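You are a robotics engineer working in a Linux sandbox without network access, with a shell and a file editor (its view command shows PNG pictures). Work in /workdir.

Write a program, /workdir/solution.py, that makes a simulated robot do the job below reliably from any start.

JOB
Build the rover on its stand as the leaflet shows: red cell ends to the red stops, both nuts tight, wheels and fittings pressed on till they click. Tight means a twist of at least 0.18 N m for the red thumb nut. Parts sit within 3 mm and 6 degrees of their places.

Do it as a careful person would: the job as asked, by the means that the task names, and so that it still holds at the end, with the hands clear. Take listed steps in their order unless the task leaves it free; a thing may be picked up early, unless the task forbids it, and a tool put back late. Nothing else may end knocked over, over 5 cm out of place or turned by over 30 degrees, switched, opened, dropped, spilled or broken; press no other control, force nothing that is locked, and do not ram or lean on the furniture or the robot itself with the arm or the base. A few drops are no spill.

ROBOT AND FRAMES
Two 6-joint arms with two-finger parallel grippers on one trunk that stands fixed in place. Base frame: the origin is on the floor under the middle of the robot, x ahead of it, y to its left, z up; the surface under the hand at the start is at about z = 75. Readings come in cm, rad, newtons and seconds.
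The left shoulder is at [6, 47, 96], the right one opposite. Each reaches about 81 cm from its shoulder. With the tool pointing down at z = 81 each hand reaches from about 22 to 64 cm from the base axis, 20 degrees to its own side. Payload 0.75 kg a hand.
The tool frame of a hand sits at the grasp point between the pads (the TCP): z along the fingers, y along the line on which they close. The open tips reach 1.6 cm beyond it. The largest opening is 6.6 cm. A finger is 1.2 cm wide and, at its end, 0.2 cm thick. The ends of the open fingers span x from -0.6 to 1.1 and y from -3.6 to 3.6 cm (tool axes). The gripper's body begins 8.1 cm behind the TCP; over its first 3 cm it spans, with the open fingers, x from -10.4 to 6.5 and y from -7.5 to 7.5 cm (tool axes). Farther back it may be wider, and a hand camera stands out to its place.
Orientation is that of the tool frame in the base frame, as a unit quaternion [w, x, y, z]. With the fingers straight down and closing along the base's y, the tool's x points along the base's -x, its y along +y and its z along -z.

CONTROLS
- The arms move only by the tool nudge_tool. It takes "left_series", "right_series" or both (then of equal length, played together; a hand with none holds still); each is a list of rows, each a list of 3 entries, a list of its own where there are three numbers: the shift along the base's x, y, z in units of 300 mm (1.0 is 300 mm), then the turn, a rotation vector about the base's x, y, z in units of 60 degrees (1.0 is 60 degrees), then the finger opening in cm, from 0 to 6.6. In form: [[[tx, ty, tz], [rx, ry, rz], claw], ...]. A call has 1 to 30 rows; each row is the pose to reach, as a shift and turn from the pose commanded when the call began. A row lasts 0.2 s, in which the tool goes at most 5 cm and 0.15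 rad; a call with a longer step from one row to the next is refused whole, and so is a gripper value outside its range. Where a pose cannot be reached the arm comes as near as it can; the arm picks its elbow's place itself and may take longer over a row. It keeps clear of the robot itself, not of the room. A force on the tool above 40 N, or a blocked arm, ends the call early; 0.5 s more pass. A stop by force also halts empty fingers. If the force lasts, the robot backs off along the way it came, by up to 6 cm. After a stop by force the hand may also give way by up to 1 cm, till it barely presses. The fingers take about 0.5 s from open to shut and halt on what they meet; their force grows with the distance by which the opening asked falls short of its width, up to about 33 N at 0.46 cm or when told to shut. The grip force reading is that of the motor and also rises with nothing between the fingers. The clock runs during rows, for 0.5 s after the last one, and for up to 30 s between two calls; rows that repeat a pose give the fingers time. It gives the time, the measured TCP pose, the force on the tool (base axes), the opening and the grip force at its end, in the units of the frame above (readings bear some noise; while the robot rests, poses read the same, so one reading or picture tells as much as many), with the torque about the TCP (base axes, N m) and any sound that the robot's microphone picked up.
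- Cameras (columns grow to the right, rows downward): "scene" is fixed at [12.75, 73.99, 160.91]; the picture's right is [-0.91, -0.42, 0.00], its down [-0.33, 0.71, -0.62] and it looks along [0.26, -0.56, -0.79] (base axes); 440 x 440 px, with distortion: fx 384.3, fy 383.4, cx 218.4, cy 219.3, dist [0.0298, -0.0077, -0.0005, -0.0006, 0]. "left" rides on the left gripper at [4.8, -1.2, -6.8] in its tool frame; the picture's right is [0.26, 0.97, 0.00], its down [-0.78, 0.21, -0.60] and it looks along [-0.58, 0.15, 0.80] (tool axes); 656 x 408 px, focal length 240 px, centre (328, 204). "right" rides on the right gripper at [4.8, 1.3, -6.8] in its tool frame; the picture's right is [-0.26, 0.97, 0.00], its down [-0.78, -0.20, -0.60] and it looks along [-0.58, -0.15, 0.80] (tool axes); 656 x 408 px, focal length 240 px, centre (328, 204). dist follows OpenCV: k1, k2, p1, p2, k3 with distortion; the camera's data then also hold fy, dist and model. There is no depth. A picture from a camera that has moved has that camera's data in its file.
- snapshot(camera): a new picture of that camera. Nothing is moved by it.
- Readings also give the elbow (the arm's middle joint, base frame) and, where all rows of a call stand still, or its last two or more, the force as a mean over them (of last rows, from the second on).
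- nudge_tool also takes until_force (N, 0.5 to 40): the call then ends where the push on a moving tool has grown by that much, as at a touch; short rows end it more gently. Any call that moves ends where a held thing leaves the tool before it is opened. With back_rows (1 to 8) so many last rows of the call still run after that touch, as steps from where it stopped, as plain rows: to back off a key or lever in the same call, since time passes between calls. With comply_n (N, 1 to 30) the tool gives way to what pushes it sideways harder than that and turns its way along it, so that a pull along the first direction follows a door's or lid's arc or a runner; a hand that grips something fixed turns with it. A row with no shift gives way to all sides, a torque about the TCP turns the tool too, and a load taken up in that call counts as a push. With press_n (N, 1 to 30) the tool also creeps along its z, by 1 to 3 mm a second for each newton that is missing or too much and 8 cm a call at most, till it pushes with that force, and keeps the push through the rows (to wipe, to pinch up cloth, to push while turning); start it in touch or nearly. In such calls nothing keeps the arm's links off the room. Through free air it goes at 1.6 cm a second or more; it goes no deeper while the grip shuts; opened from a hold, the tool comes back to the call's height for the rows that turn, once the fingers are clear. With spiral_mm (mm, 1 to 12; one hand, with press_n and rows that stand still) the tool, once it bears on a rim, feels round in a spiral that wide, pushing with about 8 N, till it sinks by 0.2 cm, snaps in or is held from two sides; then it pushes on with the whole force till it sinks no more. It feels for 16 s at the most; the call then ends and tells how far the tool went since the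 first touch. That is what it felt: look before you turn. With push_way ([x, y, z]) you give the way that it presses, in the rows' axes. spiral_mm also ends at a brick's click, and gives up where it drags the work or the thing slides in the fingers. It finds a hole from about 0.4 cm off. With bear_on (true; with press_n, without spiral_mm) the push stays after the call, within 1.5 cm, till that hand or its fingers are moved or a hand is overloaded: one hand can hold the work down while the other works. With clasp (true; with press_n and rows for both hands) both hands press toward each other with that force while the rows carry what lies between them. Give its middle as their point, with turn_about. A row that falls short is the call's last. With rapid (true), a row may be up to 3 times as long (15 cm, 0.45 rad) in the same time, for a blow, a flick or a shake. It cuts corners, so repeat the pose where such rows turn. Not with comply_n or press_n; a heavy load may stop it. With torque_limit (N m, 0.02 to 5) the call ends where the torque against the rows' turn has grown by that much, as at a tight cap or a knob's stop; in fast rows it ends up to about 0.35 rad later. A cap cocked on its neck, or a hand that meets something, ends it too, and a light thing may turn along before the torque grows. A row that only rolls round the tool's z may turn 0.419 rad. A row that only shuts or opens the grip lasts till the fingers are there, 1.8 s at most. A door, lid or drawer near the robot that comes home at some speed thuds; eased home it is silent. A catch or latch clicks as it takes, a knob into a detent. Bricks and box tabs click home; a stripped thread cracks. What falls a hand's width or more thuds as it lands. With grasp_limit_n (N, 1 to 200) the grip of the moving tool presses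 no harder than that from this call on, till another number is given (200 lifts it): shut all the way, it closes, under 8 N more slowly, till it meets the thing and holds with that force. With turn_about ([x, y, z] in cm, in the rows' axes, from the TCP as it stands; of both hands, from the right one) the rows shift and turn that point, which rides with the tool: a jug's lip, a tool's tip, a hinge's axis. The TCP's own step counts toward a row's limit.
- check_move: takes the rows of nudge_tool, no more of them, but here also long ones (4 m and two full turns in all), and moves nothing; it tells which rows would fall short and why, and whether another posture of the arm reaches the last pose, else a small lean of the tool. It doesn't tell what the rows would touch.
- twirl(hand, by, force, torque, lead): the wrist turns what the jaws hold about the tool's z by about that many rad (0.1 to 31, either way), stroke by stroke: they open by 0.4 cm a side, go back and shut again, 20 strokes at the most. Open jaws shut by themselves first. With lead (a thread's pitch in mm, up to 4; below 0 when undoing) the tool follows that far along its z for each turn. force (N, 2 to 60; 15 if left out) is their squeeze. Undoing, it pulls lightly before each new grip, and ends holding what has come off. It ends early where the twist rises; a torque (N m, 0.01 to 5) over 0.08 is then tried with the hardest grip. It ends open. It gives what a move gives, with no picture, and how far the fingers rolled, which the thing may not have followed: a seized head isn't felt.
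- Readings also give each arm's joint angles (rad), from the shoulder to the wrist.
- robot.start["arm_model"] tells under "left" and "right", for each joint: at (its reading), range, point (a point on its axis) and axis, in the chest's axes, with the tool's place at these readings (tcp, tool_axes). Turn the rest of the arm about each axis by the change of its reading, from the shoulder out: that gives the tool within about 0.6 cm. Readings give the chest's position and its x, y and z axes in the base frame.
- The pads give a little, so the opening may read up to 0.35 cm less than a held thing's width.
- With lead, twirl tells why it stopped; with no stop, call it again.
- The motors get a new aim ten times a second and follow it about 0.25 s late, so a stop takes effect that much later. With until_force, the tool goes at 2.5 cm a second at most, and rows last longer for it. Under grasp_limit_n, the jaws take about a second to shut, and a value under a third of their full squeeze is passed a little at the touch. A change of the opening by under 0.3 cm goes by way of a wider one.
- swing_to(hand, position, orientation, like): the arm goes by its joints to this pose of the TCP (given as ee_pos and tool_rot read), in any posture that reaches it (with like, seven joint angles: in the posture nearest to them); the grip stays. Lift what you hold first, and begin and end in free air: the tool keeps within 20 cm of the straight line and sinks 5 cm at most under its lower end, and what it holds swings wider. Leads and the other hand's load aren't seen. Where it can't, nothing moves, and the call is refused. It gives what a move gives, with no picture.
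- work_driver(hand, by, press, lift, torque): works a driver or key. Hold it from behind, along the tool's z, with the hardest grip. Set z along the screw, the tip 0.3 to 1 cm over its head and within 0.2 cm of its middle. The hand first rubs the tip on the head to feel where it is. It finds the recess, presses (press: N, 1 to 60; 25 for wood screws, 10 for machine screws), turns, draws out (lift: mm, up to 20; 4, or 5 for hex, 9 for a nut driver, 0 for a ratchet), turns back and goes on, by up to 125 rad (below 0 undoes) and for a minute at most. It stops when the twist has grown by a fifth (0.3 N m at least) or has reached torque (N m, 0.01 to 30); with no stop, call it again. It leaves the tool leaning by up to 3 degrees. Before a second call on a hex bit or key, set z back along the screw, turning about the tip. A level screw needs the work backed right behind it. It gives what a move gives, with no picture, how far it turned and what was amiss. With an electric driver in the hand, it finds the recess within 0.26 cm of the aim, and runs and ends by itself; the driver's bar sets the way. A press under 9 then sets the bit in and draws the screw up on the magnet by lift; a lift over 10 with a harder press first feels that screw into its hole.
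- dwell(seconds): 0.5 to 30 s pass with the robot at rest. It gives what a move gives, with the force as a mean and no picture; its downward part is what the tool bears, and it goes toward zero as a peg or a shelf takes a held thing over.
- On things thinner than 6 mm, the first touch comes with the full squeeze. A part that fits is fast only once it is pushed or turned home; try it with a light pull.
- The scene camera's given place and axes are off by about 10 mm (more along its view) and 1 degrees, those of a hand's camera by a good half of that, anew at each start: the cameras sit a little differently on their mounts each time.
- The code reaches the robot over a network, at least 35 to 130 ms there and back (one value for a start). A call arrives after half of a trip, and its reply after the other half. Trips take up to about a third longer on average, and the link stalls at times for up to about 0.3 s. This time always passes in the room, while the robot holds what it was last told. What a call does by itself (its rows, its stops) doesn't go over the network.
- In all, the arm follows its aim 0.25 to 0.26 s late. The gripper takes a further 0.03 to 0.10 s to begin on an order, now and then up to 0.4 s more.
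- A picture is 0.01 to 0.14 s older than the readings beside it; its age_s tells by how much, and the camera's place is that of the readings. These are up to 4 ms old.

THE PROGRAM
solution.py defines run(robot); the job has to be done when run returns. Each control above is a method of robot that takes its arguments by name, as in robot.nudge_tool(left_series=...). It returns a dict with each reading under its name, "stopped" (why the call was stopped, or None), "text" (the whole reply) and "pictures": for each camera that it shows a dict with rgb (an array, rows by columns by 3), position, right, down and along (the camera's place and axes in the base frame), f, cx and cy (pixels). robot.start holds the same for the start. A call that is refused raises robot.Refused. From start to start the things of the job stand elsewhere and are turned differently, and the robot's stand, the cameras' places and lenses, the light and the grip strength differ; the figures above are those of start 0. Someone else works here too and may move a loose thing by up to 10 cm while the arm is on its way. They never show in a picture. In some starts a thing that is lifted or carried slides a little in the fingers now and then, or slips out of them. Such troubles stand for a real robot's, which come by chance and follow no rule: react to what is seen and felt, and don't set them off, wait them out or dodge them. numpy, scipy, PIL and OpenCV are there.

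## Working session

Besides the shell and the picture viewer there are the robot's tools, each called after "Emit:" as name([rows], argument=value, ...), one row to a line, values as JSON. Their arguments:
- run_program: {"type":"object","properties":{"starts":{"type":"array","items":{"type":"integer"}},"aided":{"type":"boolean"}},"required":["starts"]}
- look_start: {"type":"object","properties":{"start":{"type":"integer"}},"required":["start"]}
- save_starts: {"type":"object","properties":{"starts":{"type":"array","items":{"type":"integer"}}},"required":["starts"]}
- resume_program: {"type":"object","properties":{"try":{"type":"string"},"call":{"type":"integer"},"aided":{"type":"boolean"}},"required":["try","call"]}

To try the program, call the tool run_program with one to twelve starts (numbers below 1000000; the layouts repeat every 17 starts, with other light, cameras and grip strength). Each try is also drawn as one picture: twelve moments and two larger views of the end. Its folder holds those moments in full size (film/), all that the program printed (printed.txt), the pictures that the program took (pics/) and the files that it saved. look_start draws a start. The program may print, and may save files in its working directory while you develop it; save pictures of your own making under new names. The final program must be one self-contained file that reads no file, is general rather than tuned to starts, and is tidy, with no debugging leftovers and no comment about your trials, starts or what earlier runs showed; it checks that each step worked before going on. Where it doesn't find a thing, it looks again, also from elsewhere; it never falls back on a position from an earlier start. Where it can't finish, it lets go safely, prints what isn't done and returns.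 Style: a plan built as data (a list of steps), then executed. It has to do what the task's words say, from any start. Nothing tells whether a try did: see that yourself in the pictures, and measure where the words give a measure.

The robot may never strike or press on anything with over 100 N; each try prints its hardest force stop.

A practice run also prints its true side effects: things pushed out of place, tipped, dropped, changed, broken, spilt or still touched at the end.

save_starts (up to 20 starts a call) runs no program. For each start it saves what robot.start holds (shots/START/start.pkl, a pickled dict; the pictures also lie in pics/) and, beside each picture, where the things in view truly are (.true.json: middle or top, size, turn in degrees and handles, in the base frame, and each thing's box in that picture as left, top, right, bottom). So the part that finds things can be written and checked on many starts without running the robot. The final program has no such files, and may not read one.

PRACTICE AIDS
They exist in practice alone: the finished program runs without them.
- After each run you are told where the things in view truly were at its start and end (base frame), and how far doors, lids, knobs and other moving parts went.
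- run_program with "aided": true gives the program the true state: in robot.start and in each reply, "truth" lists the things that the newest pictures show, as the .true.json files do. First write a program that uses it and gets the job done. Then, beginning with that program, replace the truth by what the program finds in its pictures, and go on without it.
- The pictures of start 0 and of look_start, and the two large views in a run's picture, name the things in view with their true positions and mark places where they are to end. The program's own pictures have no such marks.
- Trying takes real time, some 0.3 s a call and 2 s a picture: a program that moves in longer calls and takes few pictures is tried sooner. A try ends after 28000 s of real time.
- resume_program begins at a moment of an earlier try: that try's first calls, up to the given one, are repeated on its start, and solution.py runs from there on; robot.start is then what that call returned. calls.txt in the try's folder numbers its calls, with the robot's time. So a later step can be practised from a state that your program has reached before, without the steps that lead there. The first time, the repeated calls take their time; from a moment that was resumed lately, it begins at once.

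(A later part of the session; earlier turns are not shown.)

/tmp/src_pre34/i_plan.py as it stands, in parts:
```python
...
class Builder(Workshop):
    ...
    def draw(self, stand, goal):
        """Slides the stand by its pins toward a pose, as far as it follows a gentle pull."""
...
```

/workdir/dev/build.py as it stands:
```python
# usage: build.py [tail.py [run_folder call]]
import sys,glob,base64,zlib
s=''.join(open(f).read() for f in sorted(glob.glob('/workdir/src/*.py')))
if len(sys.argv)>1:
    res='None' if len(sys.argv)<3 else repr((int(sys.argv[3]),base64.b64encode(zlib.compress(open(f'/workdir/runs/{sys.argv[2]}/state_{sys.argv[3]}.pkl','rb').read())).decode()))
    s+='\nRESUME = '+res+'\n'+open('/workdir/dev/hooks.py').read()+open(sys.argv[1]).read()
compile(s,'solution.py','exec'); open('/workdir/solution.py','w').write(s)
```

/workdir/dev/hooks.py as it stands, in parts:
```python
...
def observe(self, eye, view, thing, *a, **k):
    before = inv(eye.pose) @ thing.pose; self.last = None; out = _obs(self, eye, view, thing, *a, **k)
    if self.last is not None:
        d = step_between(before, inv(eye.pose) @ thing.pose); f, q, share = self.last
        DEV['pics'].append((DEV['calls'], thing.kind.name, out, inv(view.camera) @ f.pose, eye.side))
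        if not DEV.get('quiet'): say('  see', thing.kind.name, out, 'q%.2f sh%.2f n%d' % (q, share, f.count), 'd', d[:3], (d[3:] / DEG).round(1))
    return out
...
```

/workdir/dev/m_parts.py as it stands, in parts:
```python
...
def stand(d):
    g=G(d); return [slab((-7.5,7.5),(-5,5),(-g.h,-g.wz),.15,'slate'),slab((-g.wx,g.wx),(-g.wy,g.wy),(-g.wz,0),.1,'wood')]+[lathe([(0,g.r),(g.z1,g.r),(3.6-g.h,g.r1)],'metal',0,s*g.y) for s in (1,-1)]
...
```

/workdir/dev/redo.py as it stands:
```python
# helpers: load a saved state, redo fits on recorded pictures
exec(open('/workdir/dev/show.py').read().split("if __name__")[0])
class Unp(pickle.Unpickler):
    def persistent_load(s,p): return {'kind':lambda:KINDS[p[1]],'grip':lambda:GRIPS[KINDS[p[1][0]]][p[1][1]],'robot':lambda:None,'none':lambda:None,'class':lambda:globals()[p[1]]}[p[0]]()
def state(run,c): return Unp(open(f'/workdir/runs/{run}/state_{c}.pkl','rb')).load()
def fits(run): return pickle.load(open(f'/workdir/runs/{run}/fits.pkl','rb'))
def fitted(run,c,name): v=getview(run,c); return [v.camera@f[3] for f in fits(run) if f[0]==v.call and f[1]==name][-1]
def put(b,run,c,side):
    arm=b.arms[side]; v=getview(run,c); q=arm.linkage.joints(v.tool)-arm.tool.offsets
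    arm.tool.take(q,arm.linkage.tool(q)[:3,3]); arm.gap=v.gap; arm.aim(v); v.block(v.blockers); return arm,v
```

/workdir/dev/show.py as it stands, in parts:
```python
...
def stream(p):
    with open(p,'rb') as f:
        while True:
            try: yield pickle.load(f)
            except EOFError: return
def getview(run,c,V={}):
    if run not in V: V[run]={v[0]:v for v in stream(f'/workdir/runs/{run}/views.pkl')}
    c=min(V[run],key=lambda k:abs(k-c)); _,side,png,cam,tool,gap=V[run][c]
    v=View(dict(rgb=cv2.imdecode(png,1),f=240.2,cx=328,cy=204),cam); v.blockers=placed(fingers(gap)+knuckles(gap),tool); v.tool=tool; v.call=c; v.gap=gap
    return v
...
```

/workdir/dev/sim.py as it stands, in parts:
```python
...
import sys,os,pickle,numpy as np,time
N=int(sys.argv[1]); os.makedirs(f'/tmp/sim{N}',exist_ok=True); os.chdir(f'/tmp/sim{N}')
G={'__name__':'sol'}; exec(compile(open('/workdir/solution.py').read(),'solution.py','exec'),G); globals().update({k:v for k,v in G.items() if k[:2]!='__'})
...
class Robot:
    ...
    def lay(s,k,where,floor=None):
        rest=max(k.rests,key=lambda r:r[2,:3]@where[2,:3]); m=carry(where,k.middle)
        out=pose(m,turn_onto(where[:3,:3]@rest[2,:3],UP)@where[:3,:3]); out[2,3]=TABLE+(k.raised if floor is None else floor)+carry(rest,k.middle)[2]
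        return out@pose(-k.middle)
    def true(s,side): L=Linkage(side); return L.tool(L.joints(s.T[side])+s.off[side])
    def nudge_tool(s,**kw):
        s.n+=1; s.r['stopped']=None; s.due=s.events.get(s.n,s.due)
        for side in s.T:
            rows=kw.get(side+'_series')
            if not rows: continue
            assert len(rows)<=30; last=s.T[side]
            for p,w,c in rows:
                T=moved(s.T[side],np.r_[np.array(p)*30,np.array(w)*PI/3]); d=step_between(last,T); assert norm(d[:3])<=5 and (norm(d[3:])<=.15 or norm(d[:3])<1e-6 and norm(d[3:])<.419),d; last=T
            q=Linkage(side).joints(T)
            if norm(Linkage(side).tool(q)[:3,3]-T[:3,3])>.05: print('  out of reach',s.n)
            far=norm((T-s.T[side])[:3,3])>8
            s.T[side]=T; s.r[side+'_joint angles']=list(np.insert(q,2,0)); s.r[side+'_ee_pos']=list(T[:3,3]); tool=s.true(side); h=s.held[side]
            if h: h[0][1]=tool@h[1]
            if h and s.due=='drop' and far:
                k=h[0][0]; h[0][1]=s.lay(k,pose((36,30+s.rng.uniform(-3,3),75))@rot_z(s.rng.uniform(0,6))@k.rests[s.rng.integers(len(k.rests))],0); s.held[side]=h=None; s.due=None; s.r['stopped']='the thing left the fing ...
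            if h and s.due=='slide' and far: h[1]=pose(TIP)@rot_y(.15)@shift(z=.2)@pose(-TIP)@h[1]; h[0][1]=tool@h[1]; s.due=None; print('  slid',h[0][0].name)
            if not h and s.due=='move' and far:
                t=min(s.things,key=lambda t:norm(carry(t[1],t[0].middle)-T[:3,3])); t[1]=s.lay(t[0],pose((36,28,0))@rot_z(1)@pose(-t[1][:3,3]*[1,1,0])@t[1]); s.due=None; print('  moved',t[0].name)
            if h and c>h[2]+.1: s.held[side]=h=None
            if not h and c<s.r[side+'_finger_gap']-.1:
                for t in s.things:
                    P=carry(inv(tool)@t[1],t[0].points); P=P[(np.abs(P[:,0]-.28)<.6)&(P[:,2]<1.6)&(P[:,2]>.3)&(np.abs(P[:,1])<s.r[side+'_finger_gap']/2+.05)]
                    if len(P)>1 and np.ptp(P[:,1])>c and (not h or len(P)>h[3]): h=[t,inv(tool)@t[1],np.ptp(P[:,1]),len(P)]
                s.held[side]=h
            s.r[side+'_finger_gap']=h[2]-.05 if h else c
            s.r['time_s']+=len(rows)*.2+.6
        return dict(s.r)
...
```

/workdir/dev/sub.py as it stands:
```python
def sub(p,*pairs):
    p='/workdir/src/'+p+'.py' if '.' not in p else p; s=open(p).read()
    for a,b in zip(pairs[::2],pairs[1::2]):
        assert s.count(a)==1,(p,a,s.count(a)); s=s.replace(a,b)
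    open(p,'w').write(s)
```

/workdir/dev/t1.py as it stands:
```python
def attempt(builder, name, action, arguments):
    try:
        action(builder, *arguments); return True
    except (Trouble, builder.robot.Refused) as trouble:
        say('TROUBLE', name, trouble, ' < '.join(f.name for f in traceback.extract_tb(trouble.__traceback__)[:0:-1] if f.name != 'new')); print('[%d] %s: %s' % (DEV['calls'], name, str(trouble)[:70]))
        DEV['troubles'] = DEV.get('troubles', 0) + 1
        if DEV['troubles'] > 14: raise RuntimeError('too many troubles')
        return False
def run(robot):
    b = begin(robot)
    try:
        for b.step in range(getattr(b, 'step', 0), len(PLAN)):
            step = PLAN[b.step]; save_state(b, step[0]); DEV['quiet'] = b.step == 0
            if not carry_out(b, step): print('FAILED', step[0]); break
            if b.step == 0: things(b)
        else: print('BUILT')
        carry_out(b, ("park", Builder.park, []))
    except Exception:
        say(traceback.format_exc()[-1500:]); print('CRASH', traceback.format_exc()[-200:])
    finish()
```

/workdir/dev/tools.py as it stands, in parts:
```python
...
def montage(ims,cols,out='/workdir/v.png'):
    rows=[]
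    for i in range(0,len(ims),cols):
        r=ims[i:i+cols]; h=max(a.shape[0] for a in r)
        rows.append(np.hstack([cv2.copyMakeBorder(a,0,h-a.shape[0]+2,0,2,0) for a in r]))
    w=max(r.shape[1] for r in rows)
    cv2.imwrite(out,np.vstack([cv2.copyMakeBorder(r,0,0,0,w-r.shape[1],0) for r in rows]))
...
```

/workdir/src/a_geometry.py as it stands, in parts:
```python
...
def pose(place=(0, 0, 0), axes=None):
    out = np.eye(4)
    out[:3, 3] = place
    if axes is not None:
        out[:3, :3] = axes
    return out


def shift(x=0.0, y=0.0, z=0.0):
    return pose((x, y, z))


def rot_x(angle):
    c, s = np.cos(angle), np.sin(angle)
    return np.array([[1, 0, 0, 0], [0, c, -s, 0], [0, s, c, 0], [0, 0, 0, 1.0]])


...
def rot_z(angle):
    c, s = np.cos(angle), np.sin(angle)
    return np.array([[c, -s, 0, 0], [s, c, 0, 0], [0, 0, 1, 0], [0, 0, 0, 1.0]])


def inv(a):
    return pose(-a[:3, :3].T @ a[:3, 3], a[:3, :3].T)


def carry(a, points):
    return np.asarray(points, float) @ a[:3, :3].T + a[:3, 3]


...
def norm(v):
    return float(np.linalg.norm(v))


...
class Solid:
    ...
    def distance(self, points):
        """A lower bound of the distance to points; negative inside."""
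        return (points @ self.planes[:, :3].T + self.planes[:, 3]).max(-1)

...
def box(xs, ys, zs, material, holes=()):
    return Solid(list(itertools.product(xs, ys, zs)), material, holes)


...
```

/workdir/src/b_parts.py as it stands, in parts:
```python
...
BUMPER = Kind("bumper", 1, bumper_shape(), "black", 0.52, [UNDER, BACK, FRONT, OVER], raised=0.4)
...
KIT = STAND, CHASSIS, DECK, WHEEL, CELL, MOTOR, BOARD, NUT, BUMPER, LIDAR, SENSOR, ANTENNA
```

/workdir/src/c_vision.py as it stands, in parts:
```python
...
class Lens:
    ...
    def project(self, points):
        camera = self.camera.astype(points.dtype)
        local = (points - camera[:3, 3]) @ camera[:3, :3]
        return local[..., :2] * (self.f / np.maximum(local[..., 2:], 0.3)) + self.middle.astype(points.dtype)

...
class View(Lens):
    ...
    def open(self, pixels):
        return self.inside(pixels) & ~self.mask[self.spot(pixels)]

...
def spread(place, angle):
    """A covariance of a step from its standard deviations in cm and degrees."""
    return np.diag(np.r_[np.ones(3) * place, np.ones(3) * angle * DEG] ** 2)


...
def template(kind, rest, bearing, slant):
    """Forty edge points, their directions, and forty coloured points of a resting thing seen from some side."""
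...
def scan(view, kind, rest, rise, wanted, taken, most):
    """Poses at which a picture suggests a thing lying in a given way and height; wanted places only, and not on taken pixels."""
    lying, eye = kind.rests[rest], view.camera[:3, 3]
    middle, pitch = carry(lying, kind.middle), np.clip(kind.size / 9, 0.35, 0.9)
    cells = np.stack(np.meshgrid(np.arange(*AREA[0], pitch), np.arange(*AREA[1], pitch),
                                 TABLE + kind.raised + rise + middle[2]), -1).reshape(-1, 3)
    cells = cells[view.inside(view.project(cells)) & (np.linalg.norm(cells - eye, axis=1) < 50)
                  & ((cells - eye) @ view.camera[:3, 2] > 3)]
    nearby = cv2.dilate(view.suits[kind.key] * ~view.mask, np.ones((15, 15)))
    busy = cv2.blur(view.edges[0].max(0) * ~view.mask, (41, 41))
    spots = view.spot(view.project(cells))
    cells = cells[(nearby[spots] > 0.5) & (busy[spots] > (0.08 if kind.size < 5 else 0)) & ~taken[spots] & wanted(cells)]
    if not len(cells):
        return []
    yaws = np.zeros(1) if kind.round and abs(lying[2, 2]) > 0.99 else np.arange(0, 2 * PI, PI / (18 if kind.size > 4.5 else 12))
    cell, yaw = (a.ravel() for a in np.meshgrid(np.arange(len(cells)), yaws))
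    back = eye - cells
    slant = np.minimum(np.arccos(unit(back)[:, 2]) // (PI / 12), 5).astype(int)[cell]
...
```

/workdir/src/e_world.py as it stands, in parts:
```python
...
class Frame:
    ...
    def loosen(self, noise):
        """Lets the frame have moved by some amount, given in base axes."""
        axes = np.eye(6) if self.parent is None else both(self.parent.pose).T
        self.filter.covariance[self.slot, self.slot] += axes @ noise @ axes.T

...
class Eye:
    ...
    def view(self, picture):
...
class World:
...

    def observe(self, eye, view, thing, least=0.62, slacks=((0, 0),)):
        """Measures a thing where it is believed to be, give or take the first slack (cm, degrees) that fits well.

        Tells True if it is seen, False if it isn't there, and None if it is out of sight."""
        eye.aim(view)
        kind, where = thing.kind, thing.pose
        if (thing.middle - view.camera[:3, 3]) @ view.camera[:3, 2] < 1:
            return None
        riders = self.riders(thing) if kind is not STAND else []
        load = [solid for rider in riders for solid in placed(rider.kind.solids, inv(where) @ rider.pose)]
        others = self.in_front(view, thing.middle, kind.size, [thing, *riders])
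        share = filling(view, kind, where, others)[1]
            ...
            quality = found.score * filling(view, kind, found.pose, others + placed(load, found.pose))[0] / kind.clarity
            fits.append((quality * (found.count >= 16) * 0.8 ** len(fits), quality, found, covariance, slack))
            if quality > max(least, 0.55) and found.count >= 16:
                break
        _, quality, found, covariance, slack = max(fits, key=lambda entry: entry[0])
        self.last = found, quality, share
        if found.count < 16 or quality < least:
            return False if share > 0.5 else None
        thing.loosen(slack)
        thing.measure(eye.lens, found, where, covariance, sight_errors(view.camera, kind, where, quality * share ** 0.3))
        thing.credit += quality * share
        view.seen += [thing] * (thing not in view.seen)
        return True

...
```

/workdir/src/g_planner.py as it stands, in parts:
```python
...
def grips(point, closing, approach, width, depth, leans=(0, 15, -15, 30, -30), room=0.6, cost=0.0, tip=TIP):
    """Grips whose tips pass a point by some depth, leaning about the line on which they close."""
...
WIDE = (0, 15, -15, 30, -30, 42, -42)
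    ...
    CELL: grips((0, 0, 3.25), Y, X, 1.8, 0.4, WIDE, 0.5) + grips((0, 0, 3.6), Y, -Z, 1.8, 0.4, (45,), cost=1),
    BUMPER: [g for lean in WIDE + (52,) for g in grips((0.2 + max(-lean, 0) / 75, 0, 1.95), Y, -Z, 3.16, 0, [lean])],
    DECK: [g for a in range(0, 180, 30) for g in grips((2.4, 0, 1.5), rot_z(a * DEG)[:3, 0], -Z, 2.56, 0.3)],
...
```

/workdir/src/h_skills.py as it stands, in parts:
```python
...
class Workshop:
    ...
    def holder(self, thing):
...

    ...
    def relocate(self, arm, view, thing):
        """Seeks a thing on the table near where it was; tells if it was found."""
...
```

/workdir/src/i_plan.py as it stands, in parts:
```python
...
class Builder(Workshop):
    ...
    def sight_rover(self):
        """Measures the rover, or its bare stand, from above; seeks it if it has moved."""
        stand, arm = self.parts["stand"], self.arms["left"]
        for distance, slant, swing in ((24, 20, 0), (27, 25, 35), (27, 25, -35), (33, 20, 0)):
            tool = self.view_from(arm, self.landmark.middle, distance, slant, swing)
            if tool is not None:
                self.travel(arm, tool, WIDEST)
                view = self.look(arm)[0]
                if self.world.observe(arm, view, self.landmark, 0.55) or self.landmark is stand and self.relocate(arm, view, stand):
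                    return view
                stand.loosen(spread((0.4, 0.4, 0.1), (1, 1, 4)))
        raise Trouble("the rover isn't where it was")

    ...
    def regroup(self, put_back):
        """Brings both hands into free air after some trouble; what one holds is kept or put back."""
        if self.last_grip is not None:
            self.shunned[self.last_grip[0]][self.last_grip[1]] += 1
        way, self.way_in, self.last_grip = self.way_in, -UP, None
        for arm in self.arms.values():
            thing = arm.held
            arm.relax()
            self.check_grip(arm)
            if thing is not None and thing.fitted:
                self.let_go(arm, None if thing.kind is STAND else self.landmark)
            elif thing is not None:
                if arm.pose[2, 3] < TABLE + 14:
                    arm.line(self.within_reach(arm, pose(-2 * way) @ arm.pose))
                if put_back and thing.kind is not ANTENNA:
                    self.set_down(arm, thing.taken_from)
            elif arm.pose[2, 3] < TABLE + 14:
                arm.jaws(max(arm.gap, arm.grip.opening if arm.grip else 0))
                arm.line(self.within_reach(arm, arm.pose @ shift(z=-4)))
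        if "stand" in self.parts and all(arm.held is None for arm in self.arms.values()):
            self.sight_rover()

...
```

```bash
cd /workdir; (timeout 560 python dev/sim.py 22 drop=32 move=100 drop=150 > /tmp/s5.txt 2>&1 &  timeout 560 python dev/sim.py 25 drop=60 drop=200 move=420 > /tmp/s8.txt 2>&1; wait); cat /tmp/s5.txt /tmp/s8.txt; grep -h "weigh\|recovered\|TROUBLE\|relocate" /tmp/sim22/log.txt /tmp/sim25/log.txt | cut -c1-150 | head -70; grep STATE /tmp/sim22/log.txt | tail -1
```

```text
  dropped chassis
[101] fit the chassis: the left arm stopped: the thing left the fingers
[102] regroup: the chassis slipped out
[140] fit the chassis: the chassis isn't where it was
[144] fit the chassis: no grip takes the chassis to its place
[152] fit the chassis: no grip takes the chassis to its place
[160] fit the chassis: no grip takes the chassis to its place
[168] fit the chassis: no grip takes the chassis to its place
FAILED fit the chassis
  moved chassis
22 sim 243s pics 73 cpu 137s
  dropped motor
[114] fit the rear left motor: the left arm stopped: the thing left the fingers
[115] regroup: the motor slipped out
[200] fit the rear left motor: the motor isn't where it was
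[300] fit the rear right motor: no motor is to be found
[377] fit the rear right motor: no motor is to be found
[454] fit the rear right motor: no motor is to be found
[529] fit the rear right motor: no grip takes the motor to its place
[618] fit the rear right motor: the motor isn't where it was
[705] fit the rear right motor: the motor isn't where it was
FAILED fit the rear right motor
25 sim 1054s pics 309 cpu 283s
[101 144s] TROUBLE fit the chassis the left arm stopped: the thing left the fingers go < travel < peek < approach < bring < mount
[102 145s] TROUBLE regroup the chassis slipped out check_grip < regroup
[140 199s] TROUBLE fit the chassis the chassis isn't where it was recover < fetch < bring < mount
[144 203s] TROUBLE fit the chassis no grip takes the chassis to its place route < fetch < bring < mount
[150 209s]   weigh 1 chassis 1.00 [35.04 33.15 77.06] x [ 0.98 -0.2  -0.  ] z [-0.   -0.01 -1.  ]
[150 209s]   weigh 1 chassis 0.71 [25.4  35.15 76.98] x [ 0.98 -0.2   0.01] z [ 0.01  0.02 -1.  ]
[150 209s]   weigh 1 chassis 0.57 [31.61 33.82 77.18] x [-0.98  0.2  -0.  ] z [-0.01 -0.05 -1.  ]
[150 209s]   weigh 1 chassis 1.24 [35.02 33.16 77.06] x [-0.98  0.2  -0.  ] z [ 0. -0. -1.]
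[150 209s]   weigh 1 chassis 0.59 [24.55 35.32 77.  ] x [-0.98  0.2  -0.01] z [ 0.01 -0.   -1.  ]
[150 209s]   weigh 1 chassis 1.00 [35.03 33.15 77.07] x [ 0.98 -0.2  -0.  ] z [-0.   -0.01 -1.  ]
[152 212s]   weigh 2 chassis 1.47 [35.06 33.15 77.02] x [-0.98  0.2  -0.  ] z [ 0.  0. -1.]
[152 212s]   weigh 2 chassis 1.07 [35.05 33.18 76.96] x [ 0.98 -0.2   0.01] z [ 0.01  0.01 -1.  ]
[152 212s]   weigh 2 chassis 0.51 [36.89 32.75 77.05] x [ 0.98 -0.2  -0.  ] z [-0. -0. -1.]
[152 212s]   weigh 2 chassis 0.99 [33.02 33.57 77.  ] x [-0.98  0.2  -0.  ] z [ 0.  0. -1.]
[152 212s] recovered chassis [35.05 33.14 77.05] z [ 0.  0. -1.]
[152 212s] TROUBLE fit the chassis no grip takes the chassis to its place route < fetch < bring < mount
[158 219s]   weigh 1 chassis 1.03 [35.04 33.15 77.06] x [ 0.98 -0.2  -0.  ] z [-0.   -0.01 -1.  ]
[158 219s]   weigh 1 chassis 0.71 [25.38 35.14 77.02] x [ 0.98 -0.2   0.01] z [ 0.01 -0.   -1.  ]
[158 219s]   weigh 1 chassis 0.58 [31.34 33.88 77.17] x [-0.98  0.2  -0.  ] z [-0.01 -0.05 -1.  ]
[158 219s]   weigh 1 chassis 1.22 [35.   33.16 77.07] x [-0.98  0.2  -0.  ] z [ 0.   -0.01 -1.  ]
[158 219s]   weigh 1 chassis 0.62 [24.29 35.35 77.04] x [-0.98  0.2  -0.  ] z [-0.   -0.02 -1.  ]
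[158 219s]   weigh 1 chassis 0.59 [33.35 33.52 77.01] x [ 0.98 -0.2   0.  ] z [ 0.01  0.02 -1.  ]
[160 222s]   weigh 2 chassis 1.45 [35.06 33.15 77.02] x [-0.98  0.2   0.  ] z [ 0.  0. -1.]
[160 222s]   weigh 2 chassis 1.10 [35.05 33.18 76.97] x [ 0.98 -0.2   0.  ] z [ 0.01  0.   -1.  ]
[160 222s]   weigh 2 chassis 0.61 [25.37 35.15 76.97] x [ 0.98 -0.2   0.01] z [ 0.01 -0.   -1.  ]
[160 222s]   weigh 2 chassis 0.50 [36.87 32.75 77.08] x [ 0.98 -0.2  -0.  ] z [-0. -0. -1.]
[160 222s]   weigh 2 chassis 0.99 [33.02 33.59 76.98] x [-0.98  0.2  -0.  ] z [ 0.  0. -1.]
[160 222s]   weigh 2 chassis 0.51 [23.5  35.53 76.98] x [-0.98  0.2  -0.  ] z [ 0.  0. -1.]
[160 222s] recovered chassis [35.05 33.14 77.06] z [-0.  0. -1.]
[160 222s] TROUBLE fit the chassis no grip takes the chassis to its place route < fetch < bring < mount
[166 230s]   weigh 1 chassis 1.03 [35.04 33.15 77.06] x [ 0.98 -0.2  -0.  ] z [-0.   -0.01 -1.  ]
[166 230s]   weigh 1 chassis 0.59 [32.51 33.7  76.98] x [-0.98  0.2  -0.  ] z [ 0.01  0.03 -1.  ]
[166 230s]   weigh 1 chassis 0.70 [25.33 35.11 77.14] x [ 0.98 -0.2   0.01] z [-0.   -0.05 -1.  ]
[166 230s]   weigh 1 chassis 1.25 [35.03 33.15 77.06] x [-0.98  0.2  -0.  ] z [ 0. -0. -1.]
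[166 230s]   weigh 1 chassis 1.01 [35.03 33.15 77.07] x [ 0.98 -0.2  -0.  ] z [-0.   -0.01 -1.  ]
[166 230s]   weigh 1 chassis 0.62 [24.   35.48 76.94] x [-0.98  0.2  -0.01] z [ 0.02  0.06 -1.  ]
[168 233s]   weigh 2 chassis 1.46 [35.06 33.14 77.03] x [-0.98  0.2  -0.  ] z [ 0.  0. -1.]
[168 233s]   weigh 2 chassis 1.10 [35.05 33.18 76.97] x [ 0.98 -0.2   0.01] z [ 0.01  0.01 -1.  ]
[168 233s]   weigh 2 chassis 0.49 [36.9  32.76 77.04] x [ 0.98 -0.2  -0.  ] z [-0.  0. -1.]
[168 233s]   weigh 2 chassis 0.99 [33.04 33.57 77.01] x [-0.98  0.2  -0.  ] z [ 0.  0. -1.]
[168 233s] recovered chassis [35.05 33.14 77.06] z [ 0.  0. -1.]
[168 233s] TROUBLE fit the chassis no grip takes the chassis to its place route < fetch < bring < mount
[114 140s] TROUBLE fit the rear left motor the left arm stopped: the thing left the fingers go < travel < approach < bring < mount
[115 141s] TROUBLE regroup the motor slipped out check_grip < regroup
[200 270s] TROUBLE fit the rear left motor the motor isn't where it was recover < fetch < bring < mount
[300 418s] TROUBLE fit the rear right motor no motor is to be found mount
[377 539s] TROUBLE fit the rear right motor no motor is to be found mount
[454 658s] TROUBLE fit the rear right motor no motor is to be found mount
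[529 772s] TROUBLE fit the rear right motor no grip takes the motor to its place route < fetch < bring < mount
[539 783s]   weigh 2 motor 0.47 [46.66 20.86 88.6 ] x [ 0.99  0.06 -0.15] z [0.15 0.04 0.99]
[618 904s] TROUBLE fit the rear right motor the motor isn't where it was recover < fetch < bring < mount
[691 1020s] relocate motor False [48.38 20.85 83.61]
[705 1044s] TROUBLE fit the rear right motor the motor isn't where it was recover < take < fetch < bring < mount
[92 130s] STATE fit the chassis rss 210 MB
```

```bash
cd /workdir; grep -h "things" /tmp/sim25/log.txt | cut -c1-400; awk -F'[][ ]' '$2>=112 && $2<=140' /tmp/sim25/log.txt | cut -c1-140 | head -40
```

```text
[22 34s] things chassis 3.9 [45.4 66.9 77.4]; deck 4.9 [53.3 43.5 77.2]; nut 2.7 [29.7 74.7 76. ]; bumper 4.6 [31.4 63.9 76.7]; lidar 4.5 [50.1 20.9 77.1]; nut 2.9 [27.9 50.1 76. ]; stand 4.0 [33.8 31.4 76.8]; board 5.5 [35.3  0.3 76.2]; cell 6.4 [48.3 -8.7 76.3]; motor 4.0 [48.3  0.2 76.6]; motor 4.3 [42.8  0.2 76.6]; motor 4.4 [42.8  9.5 76.6]; motor 3.1 [48.2  9.4 76.6]; wheel 4.5 [55.2  4.2 78
[112 133s]   jaws left (0,) gap 2.4329543184867415
[114 140s]    ! nudge_tool the thing left the fingers []
[114 140s] TROUBLE fit the rear left motor the left arm stopped: the thing left the fingers go < travel < approach < bring < mount
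[115 141s] TROUBLE regroup the motor slipped out check_grip < regroup
[117 142s]   jaws left (3.34,) gap 3.34
[121 147s]   see chassis True q1.14 sh0.99 n966 d [ 0.01 -0.01  0.06] [0. 0. 0.]
[123 149s]   see chassis True q1.13 sh0.44 n425 d [-0.02 -0.    0.03] [-0.  -0.1 -0. ]
[123 149s]   see deck True q1.22 sh0.98 n318 d [ 0.03  0.01 -0.06] [-0.  0.  0.]
[123 149s]   see lidar True q0.80 sh1.00 n83 d [0.02 0.01 0.02] [ 0.1  0.5 -0.3]
[123 149s]   see motor True q1.19 sh1.00 n91 d [ 0.01 -0.01  0.01] [-0.1  0.1 -0. ]
[123 149s]   see motor True q1.27 sh0.25 n30 d [-0.01  0.01  0.01] [-0.  0. -0.]
[123 149s]   see wheel True q0.99 sh1.00 n72 d [ 0.03 -0.05 -0.06] [ 0.1  0.8 -0.3]
[125 152s]   see chassis True q1.31 sh0.92 n887 d [ 0.01 -0.03  0.04] [ 0.1 -0.  -0. ]
[125 152s]   see deck True q1.15 sh0.71 n137 d [-0.01 -0.01 -0.03] [-0.1  0.   0. ]
[125 152s]   see lidar True q1.03 sh0.96 n92 d [ 0.01  0.05 -0.01] [-0.5  0.3  0.4]
[125 152s]   see motor True q1.29 sh0.93 n86 d [0.02 0.01 0.01] [-0.1  0.   0. ]
[125 152s]   see motor True q1.33 sh0.70 n96 d [-0.  0.  0.] [-0.1  0.  -0.1]
[125 152s]   see wheel True q1.16 sh1.00 n72 d [-0.01  0.    0.02] [ 0.3 -0.7 -0.1]
[127 156s]   see chassis True q1.21 sh0.59 n395 d [0.02 0.01 0.03] [-0.1 -0.  -0. ]
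[127 156s]   see deck True q1.52 sh0.25 n79 d [ 0.02 -0.01  0.03] [ 0.1 -0.  -0.1]
[127 156s]   see lidar True q1.12 sh1.00 n90 d [ 0.   -0.03 -0.01] [ 0.1  0.4 -0. ]
[127 156s]   see motor True q1.14 sh0.95 n80 d [-0. -0. -0.] [-0.  -0.1  0. ]
[127 156s]   see motor True q1.26 sh0.87 n81 d [0.   0.   0.02] [0. 0. 0.]
[127 156s]   see wheel True q1.06 sh1.00 n78 d [-0.   -0.01 -0.01] [ 0.2  0.  -0.1]
[129 159s]   see chassis True q1.13 sh0.70 n582 d [0.   0.01 0.02] [ 0. -0.  0.]
[129 159s]   see deck True q1.22 sh0.98 n277 d [ 0.01  0.   -0.01] [-0. -0. -0.]
[129 159s]   see lidar True q0.72 sh1.00 n67 d [ 0.01 -0.    0.01] [0.  0.1 0. ]
[129 159s]   see motor True q1.25 sh1.00 n78 d [ 0.01 -0.01  0.  ] [ 0.  0. -0.]
[129 159s]   see motor True q1.22 sh0.76 n63 d [-0.    0.    0.01] [ 0.  0. -0.]
[129 159s]   see wheel True q1.00 sh1.00 n71 d [ 0.01 -0.01  0.  ] [-0.1  0.2 -0.1]
[131 161s]   see chassis True q1.19 sh0.39 n303 d [-0.01 -0.    0.01] [0.1 0.  0. ]
[131 161s]   see deck True q1.21 sh0.50 n170 d [ 0.   -0.01 -0.05] [-0.1 -0.1 -0. ]
[131 161s]   see lidar True q0.89 sh1.00 n111 d [0.01 0.02 0.02] [-0.2  0.3 -0.1]
[131 161s]   see motor True q1.22 sh0.82 n88 d [ 0.01 -0.01 -0.01] [-0.   0.1 -0. ]
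[133 164s]   see chassis True q1.28 sh0.48 n279 d [ 0.03 -0.01  0.03] [ 0.  0. -0.]
[133 164s]   see deck True q1.25 sh0.92 n345 d [-0.02  0.   -0.04] [-0.  0.  0.]
[133 164s]   see lidar True q1.07 sh1.00 n79 d [-0.01  0.01 -0.01] [-0.1  0.1  0.1]
[133 164s]   see motor True q1.18 sh0.92 n70 d [ 0.01 -0.    0.01] [0.  0.1 0. ]
[133 164s]   see motor True q1.32 sh0.37 n55 d [0.   0.01 0.01] [0. 0. 0.]
[133 164s]   see wheel True q1.06 sh1.00 n67 d [-0.    0.   -0.01] [ 0.  -0.1  0. ]
```

```bash
cd /workdir; python - <<'EOF'
s=open('dev/sim.py').read()
old="k=h[0][0]; h[0][1]=s.lay(k,pose((36,30+s.rng.uniform(-3,3),75))@rot_z(s.rng.uniform(0,6))@k.rests[s.rng.integers(len(k.rests))],0);"
assert old in s
s=s.replace(old,"k=h[0][0]; h[0][1]=s.fall(h[0]);")
s=s.replace("    def true(s,side)","""    def fall(s,t):
        k=t[0]; m=carry(t[1],k.middle)+s.rng.uniform(-3,3,3); rest=k.rests[s.rng.integers(len(k.rests)) if k.size<8 else 0]
        w=s.lay(k,pose(m)@rot_z(s.rng.uniform(0,6))@pose(-carry(rest,k.middle))@rest,0); P=np.concatenate([carry(o[1],o[0].fine) for o in s.things if o is not t])
        tilt=pose(m)@rot_x(.12)@pose(-m); up=w
        for z in np.arange(10,0,-.1):
            up=shift(z=z)@pose(carry(w,k.middle))@rot_x(.12)@pose(-carry(w,k.middle))@w
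            if k.hull.distance(carry(inv(up),P)).min()<.1: break
        else: up=w
        print('  fell to',carry(up,k.middle).round(1),up[:3,2].round(2)); return up
    def true(s,side)""")
open('dev/sim.py','w').write(s)
EOF
(timeout 570 python dev/sim.py 22 drop=32 move=130 drop=250 > /tmp/s5.txt 2>&1 &  timeout 570 python dev/sim.py 25 drop=60 drop=200 move=420 > /tmp/s8.txt 2>&1; wait); cat /tmp/s5.txt /tmp/s8.txt; grep -h "recovered\|TROUBLE\|relocate" /tmp/sim22/log.txt /tmp/sim25/log.txt | cut -c1-150 | head -50
```

```text
  fell to [52.2 17.  81.2] [ 0.   -0.12  0.99]
  dropped chassis
[101] fit the chassis: the left arm stopped: the thing left the fingers
[102] regroup: the chassis slipped out
[112] regroup: the rover isn't where it was
[122] regroup: the rover isn't where it was
[141] fit the chassis: the stand isn't seen
  moved antenna
[482] fit the bumper: no bumper is to be found
[563] fit the bumper: no bumper is to be found
[646] fit the bumper: no bumper is to be found
[728] fit the bumper: no grip takes the bumper to its place
[823] fit the bumper: the bumper isn't where it was
[828] fit the bumper: no grip takes the bumper to its place
FAILED fit the bumper
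22 sim 1135s pics 338 cpu 440s
  fell to [41.2 25.1 81.3] [-0.75 -0.65 -0.08]
  dropped motor
[114] fit the rear left motor: the left arm stopped: the thing left the fingers
[115] regroup: the motor slipped out
[292] fit the bumper: the bumper doesn't go in
[347] fit the bumper: the bumper doesn't go in
  fell to [33.7 66.1 76.1] [-1.    0.06  0.  ]
  dropped bumper
[350] regroup: the left arm stopped: the thing left the fingers
[351] regroup: the bumper slipped out
[424] fit the bumper: the bumper isn't where it was
[491] fit the bumper: no bumper is to be found
[562] fit the bumper: no bumper is to be found
[637] fit the bumper: no bumper is to be found
FAILED fit the bumper
25 sim 807s pics 253 cpu 310s
[101 144s] TROUBLE fit the chassis the left arm stopped: the thing left the fingers go < travel < peek < approach < bring < mount
[102 145s] TROUBLE regroup the chassis slipped out check_grip < regroup
[106 151s] relocate stand False [52.14 14.71 76.8 ]
[108 153s] relocate stand False [52.14 14.71 76.8 ]
[110 156s] relocate stand False [52.14 14.71 76.8 ]
[112 158s] relocate stand False [52.14 14.71 76.8 ]
[112 158s] TROUBLE regroup the rover isn't where it was sight_rover < regroup
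[116 162s] relocate stand False [52.14 14.71 76.8 ]
[118 164s] relocate stand False [52.15 14.71 76.8 ]
[120 167s] relocate stand False [52.15 14.71 76.8 ]
[122 169s] relocate stand False [52.15 14.71 76.8 ]
[122 169s] TROUBLE regroup the rover isn't where it was sight_rover < regroup
[126 174s] recovered chassis [52.15 17.   81.23] z [ 0.   -0.12  0.99]
[141 195s] TROUBLE fit the chassis the stand isn't seen peek < approach < bring < mount
[153 215s] relocate stand True [52.13 14.71 76.8 ]
[482 609s] TROUBLE fit the bumper no bumper is to be found mount
[563 720s] TROUBLE fit the bumper no bumper is to be found mount
[646 841s] TROUBLE fit the bumper no bumper is to be found mount
[728 967s] TROUBLE fit the bumper no grip takes the bumper to its place route < fetch < bring < mount
[823 1117s] TROUBLE fit the bumper the bumper isn't where it was recover < fetch < bring < mount
[828 1126s] TROUBLE fit the bumper no grip takes the bumper to its place route < fetch < bring < mount
[114 140s] TROUBLE fit the rear left motor the left arm stopped: the thing left the fingers go < travel < approach < bring < mount
[115 141s] TROUBLE regroup the motor slipped out check_grip < regroup
[125 152s] recovered motor [41.26 25.12 81.32] z [-0.75 -0.65 -0.09]
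[292 319s] TROUBLE fit the bumper the bumper doesn't go in insert < mount
[347 362s] TROUBLE fit the bumper the bumper doesn't go in insert < mount
[350 368s] TROUBLE regroup the left arm stopped: the thing left the fingers go < travel < set_down < regroup
[351 369s] TROUBLE regroup the bumper slipped out check_grip < regroup
[424 483s] TROUBLE fit the bumper the bumper isn't where it was recover < fetch < bring < mount
[491 583s] TROUBLE fit the bumper no bumper is to be found mount
[562 687s] TROUBLE fit the bumper no bumper is to be found mount
[637 796s] TROUBLE fit the bumper no bumper is to be found mount
```

```bash
cd /workdir; grep -h "things" /tmp/sim22/log.txt | tr ';' '\n' | grep -c bumper; awk -F'[][ ]' '$2>=351 && $2<=372' /tmp/sim25/log.txt | grep -v " see " | cut -c1-140 | head -20; cat dev/show.py; python - <<'EOF'
exec(open('/workdir/dev/redo.py').read())
for r in BUMPER.rests: print(r[:3,:3].round(2).tolist(), r[2,3])
EOF
```

```text
0
[351 369s] TROUBLE regroup the bumper slipped out check_grip < regroup
[353 371s]   jaws left (4.36,) gap 4.36
# show.py run call [call...] : the pictures of those calls with the fits made in them
exec(open('/workdir/dev/tools.py').read())
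def stream(p):
    with open(p,'rb') as f:
        while True:
            try: yield pickle.load(f)
            except EOFError: return
def getview(run,c,V={}):
    if run not in V: V[run]={v[0]:v for v in stream(f'/workdir/runs/{run}/views.pkl')}
    c=min(V[run],key=lambda k:abs(k-c)); _,side,png,cam,tool,gap=V[run][c]
    v=View(dict(rgb=cv2.imdecode(png,1),f=240.2,cx=328,cy=204),cam); v.blockers=placed(fingers(gap)+knuckles(gap),tool); v.tool=tool; v.call=c; v.gap=gap
    return v
KINDS={k.name:k for k in list(globals().values()) if isinstance(k,Kind)}
if __name__=='__main__':
    run=sys.argv[1]; F=pickle.load(open(f'/workdir/runs/{run}/fits.pkl','rb')); ims=[]
    for a in sys.argv[2:]:
        raw=a[-1]=='.'; a=a.strip('.'); c,_,only=a.partition(':'); v=getview(run,int(c))
        last={f[1]+str(np.round(f[3][:3,3]/2)):f for f in F if f[0]==v.call}
        S=[s for f in last.values() if only in f[1] for s in placed(KINDS[f[1]].solids,v.camera@f[3])]
        O=[s for f in last.values() if only not in f[1] for s in placed(KINDS[f[1]].solids,v.camera@f[3])]
        ims.append(draw(v,S or [box((0,1),(0,1),(0,1),'red')],O,scale=520 if only else 0.8,crop=None if only else [0,0,656,408],text=str(v.call),raw=raw))
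    montage(ims,2 if len(ims)<5 else 3)
[[1.0, 0.0, 0.0], [0.0, 1.0, 0.0], [0.0, 0.0, 1.0]] 0.0
[[0.0, 0.0, -1.0], [0.0, 1.0, 0.0], [1.0, 0.0, 0.0]] 0.78
[[0.0, 0.0, 1.0], [0.0, 1.0, 0.0], [-1.0, 0.0, 0.0]] 1.4445971486898803
[[-0.98, -0.18, 0.0], [-0.18, 0.98, 0.0], [-0.0, -0.0, -1.0]] 2.6400000000026087
```

```bash
cd /workdir; cat > /tmp/c5.py <<'EOF'
exec(open('/workdir/dev/redo.py').read())
run='../../tmp/sim25'
calls=[v[0] for v in stream('/tmp/sim25/views.pkl') if 351<v[0]<425]; print(calls)
ims=[]
for c in calls[:6]:
    v=getview(run,c); ims.append(draw(v,[box((33,34),(66,67),(75,76),'red')],scale=.6,crop=[0,0,656,408],text=str(c)))
montage(ims,3)
EOF
python /tmp/c5.py; awk -F'[][ ]' '$2>=345 && $2<=372' /tmp/sim25/log.txt | cut -c1-140 | head -30
```

```text
[352, 354, 356, 358, 360, 362, 364, 367, 369, 371, 373, 375, 377, 381, 383, 385, 387, 389, 391, 394, 397, 400, 402, 404, 406, 408, 410, 412, 414, 416, 419, 421, 423, 357, 359, 361, 363, 365, 367, 370, 373, 376, 378, 380, 382, 384, 386, 388, 390, 392, 395, 397, 399, 401, 403, 405, 407, 409, 411, 413, 415, 417, 420, 422, 424]
[345 360s]   bore [-0. -0. -0.] [-0. -0. -0.] F [0.2 0.2 0.1] gap 3.1307343672479817
[345 360s] press_home False
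[345 360s] enter False
[345 360s]   misfit -0.46 0.00 0.0 off seat [-0.    0.   -0.46] [-0.  0.  0.]
[347 362s]   see chassis True q1.38 sh0.55 n405 d [ 0.   -0.    0.02] [-0.1 -0.   0. ]
[347 362s]   see bumper True q1.48 sh0.90 n283 d [-0.01  0.   -0.  ] [-0.  -0.2 -0. ]
[347 362s] TROUBLE fit the bumper the bumper doesn't go in insert < mount
[350 368s]    ! nudge_tool the thing left the fingers []
[350 368s] TROUBLE regroup the left arm stopped: the thing left the fingers go < travel < set_down < regroup
[351 369s] TROUBLE regroup the bumper slipped out check_grip < regroup
[353 371s]   jaws left (4.36,) gap 4.36
[357 376s]   see chassis True q1.23 sh0.99 n997 d [0.02 0.   0.02] [-0. -0. -0.]
[359 379s]   see nut True q1.07 sh0.97 n72 d [ 0.02  0.01 -0.01] [-0.3 -0.1  0.1]
[361 382s]   see nut True q1.04 sh1.00 n79 d [ 0.03 -0.01 -0.01] [-0.8  0.2 -1.3]
[363 385s]   see nut True q1.06 sh1.00 n82 d [ 0.01  0.   -0.  ] [ 0.2 -0.2 -0.7]
[363 385s]   see nut True q0.99 sh0.63 n46 d [ 0.07 -0.04 -0.06] [ 1.4  1.2 -1. ]
[365 387s]   see nut True q1.10 sh1.00 n84 d [ 0.03 -0.01 -0.02] [-0.   0.1 -0.2]
[367 390s]   see wheel True q1.19 sh0.26 n31 d [0.06 0.   0.03] [ 0.2 -0.4 -0.2]
[367 390s]   see wheel True q1.38 sh0.94 n87 d [-0.01 -0.   -0.  ] [ 0.2 -0.4  0. ]
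[367 390s]   see wheel True q1.38 sh1.00 n79 d [-0.    0.    0.01] [-0.  0.  0.]
[370 400s]   see wheel True q1.23 sh0.85 n94 d [0.03 0.02 0.02] [ 0.   0.3 -0.2]
[370 400s]   see wheel True q1.20 sh1.00 n80 d [-0.01 -0.01 -0.03] [-0.3 -0.4  0.3]
[370 400s]   see wheel True q1.12 sh1.00 n109 d [ 0.   -0.01 -0.02] [-0.1  0.1  0.1]
```

View /workdir/v.png

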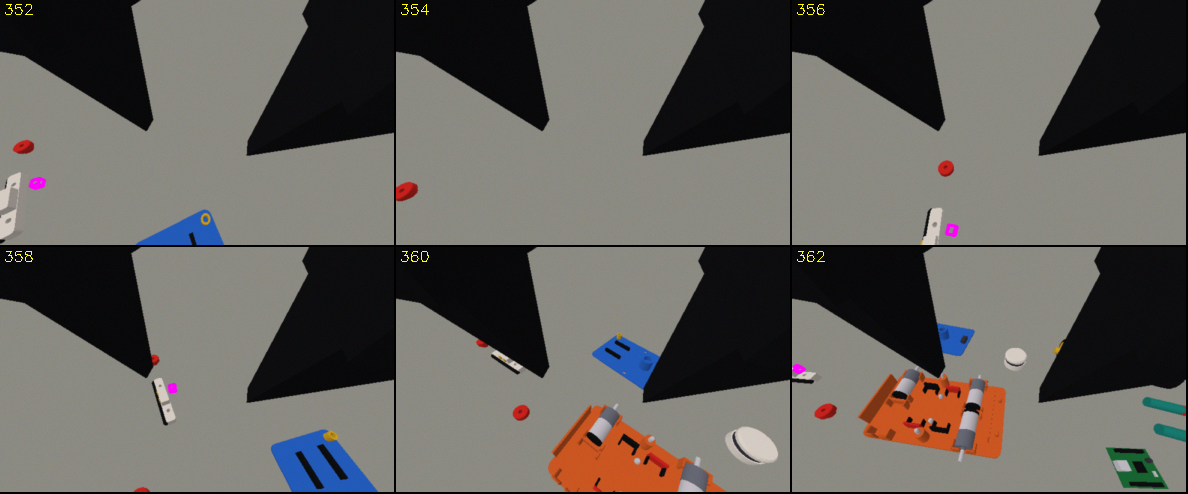

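```bash
cd /workdir; sed -i "s#os.makedirs(f'/tmp/sim{N}',exist_ok=True)#os.system(f'rm -rf /tmp/sim{N}'); os.makedirs(f'/tmp/sim{N}')#" dev/sim.py; cat > /tmp/c5.py <<'EOF'
exec(open('/workdir/dev/redo.py').read())
run='../../tmp/sim25'
ims=[]
for c in (359,361,363,365):
    v=getview(run,c); px=v.project(np.array([33.7,66.1,76.1])); crop=[int(px[0]-90),int(px[1]-70),int(px[0]+90),int(px[1]+70)]
    ims.append(draw(v,[box((20,21),(66,67),(75,76),'red')],scale=1.6,crop=crop,text=str(c)))
    print(c,px)
    for rest in range(4):
        g=scan(v,BUMPER,rest,0,lambda cells:np.linalg.norm((cells-[33.7,66.1,0])[:,:2],axis=1)<16,np.zeros_like(v.mask),3)
        print('  ',rest,[carry(w,BUMPER.middle).round(1).tolist() for w in g])
montage(ims,4)
EOF
python /tmp/c5.py
```

```text
359 [339.16 153.29]
   0 [[27.5, 80.6, 76.7], [35.0, 81.1, 76.7], [48.2, 62.2, 76.7]]
   1 []
   2 [[47.0, 62.2, 76.5], [28.1, 77.7, 76.5], [35.5, 81.7, 76.5]]
   3 [[27.5, 80.0, 76.7], [45.9, 61.6, 76.7], [35.0, 81.1, 76.7]]
361 [313.83 144.19]
   0 [[20.6, 74.8, 76.7], [45.9, 69.6, 76.7]]
   1 []
   2 [[41.9, 78.3, 76.5], [40.7, 74.2, 76.5]]
   3 [[20.6, 74.8, 76.7], [42.4, 78.3, 76.7], [41.3, 75.4, 76.7]]
363 [339.01 148.49]
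   0 [[48.2, 60.4, 76.7], [33.2, 81.7, 76.7], [34.4, 61.6, 76.7]]
   1 []
   2 [[48.8, 61.0, 76.5], [33.8, 62.2, 76.5], [30.9, 78.3, 76.5]]
   3 [[48.2, 60.4, 76.7], [32.1, 79.4, 76.7], [27.5, 80.6, 76.7]]
365 [324.59 159.34]
   0 [[22.9, 74.2, 76.7], [48.8, 61.0, 76.7], [28.6, 81.1, 76.7]]
   1 [[28.6, 78.3, 76.5]]
   2 [[34.4, 61.0, 76.5]]
   3 [[21.2, 76.0, 76.7], [28.6, 80.6, 76.7], [45.9, 70.2, 76.7]]
```

View /workdir/v.png

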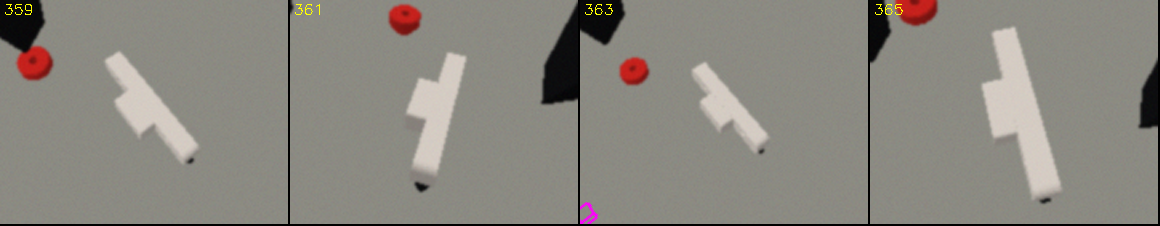

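```bash
cd /workdir; python - <<'EOF'
exec(open('dev/sub.py').read())
sub('c_vision',"""    nearby = cv2.dilate(view.suits[kind.key] * ~view.mask, np.ones((15, 15)))
""","""    on_top = template(kind, rest, 0, 0)[1]
    nearby = cv2.dilate(view.suits[kind.key if kind.key in on_top else on_top[0]] * ~view.mask, np.ones((15, 15)))
""")
sub('g_planner',"for lean in WIDE + (52,) for g in grips((0.2 + max(-lean, 0) / 75, 0, 1.95)","for lean in WIDE + (50, -50) for g in grips((np.clip(0.2 - lean / 75, 0.2, 0.6), 0, 1.95)")
sub('e_world','''    def observe(self, eye, view, thing, least=0.62, slacks=((0, 0),)):
        """Measures a thing where it is believed to be, give or take the first slack (cm, degrees) that fits well.

''','''    def observe(self, eye, view, thing, least=0.62, slacks=((0, 0),), mover=None):
        """Measures a thing where it is believed to be, give or take the first slack (cm, degrees) that fits well.

        The slack is the thing's own, or that of a mover on which it rides.
''',"        thing.loosen(slack)\n","        (mover or thing).loosen(slack)\n")
sub('i_plan',"""        stand, arm = self.parts["stand"], self.arms["left"]
""","""        stand, arm, slacks = self.parts["stand"], self.arms["left"], [(0, 0)]
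""",
"""                if self.world.observe(arm, view, self.landmark, 0.55) or self.landmark is stand and self.relocate(arm, view, stand):
                    return view
                stand.loosen(spread((0.4, 0.4, 0.1), (1, 1, 4)))
""","""                if self.world.observe(arm, view, self.landmark, 0.55, slacks, stand) \\
                        or self.landmark is stand and self.relocate(arm, view, stand):
                    return view
                slacks.append(((0.45 * len(slacks), 0.45 * len(slacks), 0.1), (1, 1, 3.5 * len(slacks))))
""",
"""        if "stand" in self.parts and all(arm.held is None for arm in self.arms.values()):""",
"""        if "stand" in self.parts and not any(thing.lost or self.holder(thing) for thing in self.world.things):""")
s=open('dev/sim.py').read()
s=s.replace("            s.r['time_s']+=len","            s.r['heard']='snap' if h and h[0][0].name in ('bumper','sensor','board','antenna','lidar','wheel') and 'press_home' in [f.name for f in __import__('traceback').extract_stack()] else None\n            s.r['time_s']+=len")
open('dev/sim.py','w').write(s)
EOF
python dev/build.py dev/t1.py; python - <<'EOF'
exec(open('/workdir/dev/redo.py').read())
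for k in KIT: print(k.name,[k.key in template(k,r,0,0)[1] for r in range(len(k.rests))],end='; ')
EOF
(timeout 570 python dev/sim.py 23 drop=32 move=130 drop=255 > /tmp/s5.txt 2>&1 &  timeout 570 python dev/sim.py 25 drop=60 drop=200 move=420 > /tmp/s8.txt 2>&1; wait); cat /tmp/s5.txt /tmp/s8.txt; grep -h "recovered\|TROUBLE\|relocate" /tmp/sim23/log.txt /tmp/sim25/log.txt | cut -c1-150 | head -50
```

```text
stand [True]; chassis [True, True]; deck [True, True]; wheel [True, True, True]; cell [True, False]; motor [True, True]; board [True, True]; nut [True, True, True, True]; bumper [True, True, False, True]; lidar [True, True, True, True]; sensor [True, True, True, True, True]; antenna [True, True]; [178] make room round the stand: no grip takes the stand to its place
[183] make room round the stand: no grip takes the stand to its place
[187] make room round the stand: no grip takes the stand to its place
[191] make room round the stand: no grip takes the stand to its place
[195] make room round the stand: no grip takes the stand to its place
[199] make room round the stand: no grip takes the stand to its place
FAILED make room round the stand
23 sim 330s pics 86 cpu 567s
  fell to [41.2 25.1 81.3] [-0.75 -0.65 -0.08]
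  dropped motor
[114] fit the rear left motor: the left arm stopped: the thing left the fingers
[115] regroup: the motor slipped out
[492] tighten the left nut: the nut doesn't get tight
[697] tighten the left nut: the nut doesn't get tight
  moved deck
[709] regroup: the rover isn't where it was
[719] regroup: the rover isn't where it was
[729] regroup: the rover isn't where it was
[927] tighten the left nut: the nut doesn't get tight
[939] regroup: the rover isn't where it was
[949] regroup: the rover isn't where it was
[959] regroup: the rover isn't where it was
[1157] tighten the left nut: the nut doesn't get tight
[1170] regroup: the rover isn't where it was
[1180] regroup: the rover isn't where it was
[1190] regroup: the rover isn't where it was
CRASH on.py", line 2628, in attempt
    if DEV['troubles'] > 14: raise RuntimeError('too many troubles')
                             ^^^^^^^^^^^^^^^^^^^^^^^^^^^^^^^^^^^^^^^
RuntimeError: too many troubles

25 sim 2092s pics 207 cpu 215s
[178 300s] TROUBLE make room round the stand no grip takes the stand to its place route < draw < arrange
[183 309s] TROUBLE make room round the stand no grip takes the stand to its place route < draw < arrange
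[187 312s] TROUBLE make room round the stand no grip takes the stand to its place route < draw < arrange
[191 315s] TROUBLE make room round the stand no grip takes the stand to its place route < draw < arrange
[195 318s] TROUBLE make room round the stand no grip takes the stand to its place route < draw < arrange
[199 321s] TROUBLE make room round the stand no grip takes the stand to its place route < draw < arrange
[114 140s] TROUBLE fit the rear left motor the left arm stopped: the thing left the fingers go < travel < approach < bring < mount
[115 141s] TROUBLE regroup the motor slipped out check_grip < regroup
[123 150s] recovered motor [41.27 25.14 81.28] z [-0.75 -0.65 -0.08]
[492 737s] TROUBLE tighten the left nut the nut doesn't get tight screw
[697 1154s] TROUBLE tighten the left nut the nut doesn't get tight screw
[709 1171s] TROUBLE regroup the rover isn't where it was sight_rover < regroup
[719 1182s] TROUBLE regroup the rover isn't where it was sight_rover < regroup
[729 1193s] TROUBLE regroup the rover isn't where it was sight_rover < regroup
[927 1601s] TROUBLE tighten the left nut the nut doesn't get tight screw
[939 1618s] TROUBLE regroup the rover isn't where it was sight_rover < regroup
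[949 1629s] TROUBLE regroup the rover isn't where it was sight_rover < regroup
[959 1640s] TROUBLE regroup the rover isn't where it was sight_rover < regroup
[1157 2053s] TROUBLE tighten the left nut the nut doesn't get tight screw
[1170 2070s] TROUBLE regroup the rover isn't where it was sight_rover < regroup
[1180 2081s] TROUBLE regroup the rover isn't where it was sight_rover < regroup
[1190 2092s] TROUBLE regroup the rover isn't where it was sight_rover < regroup
```

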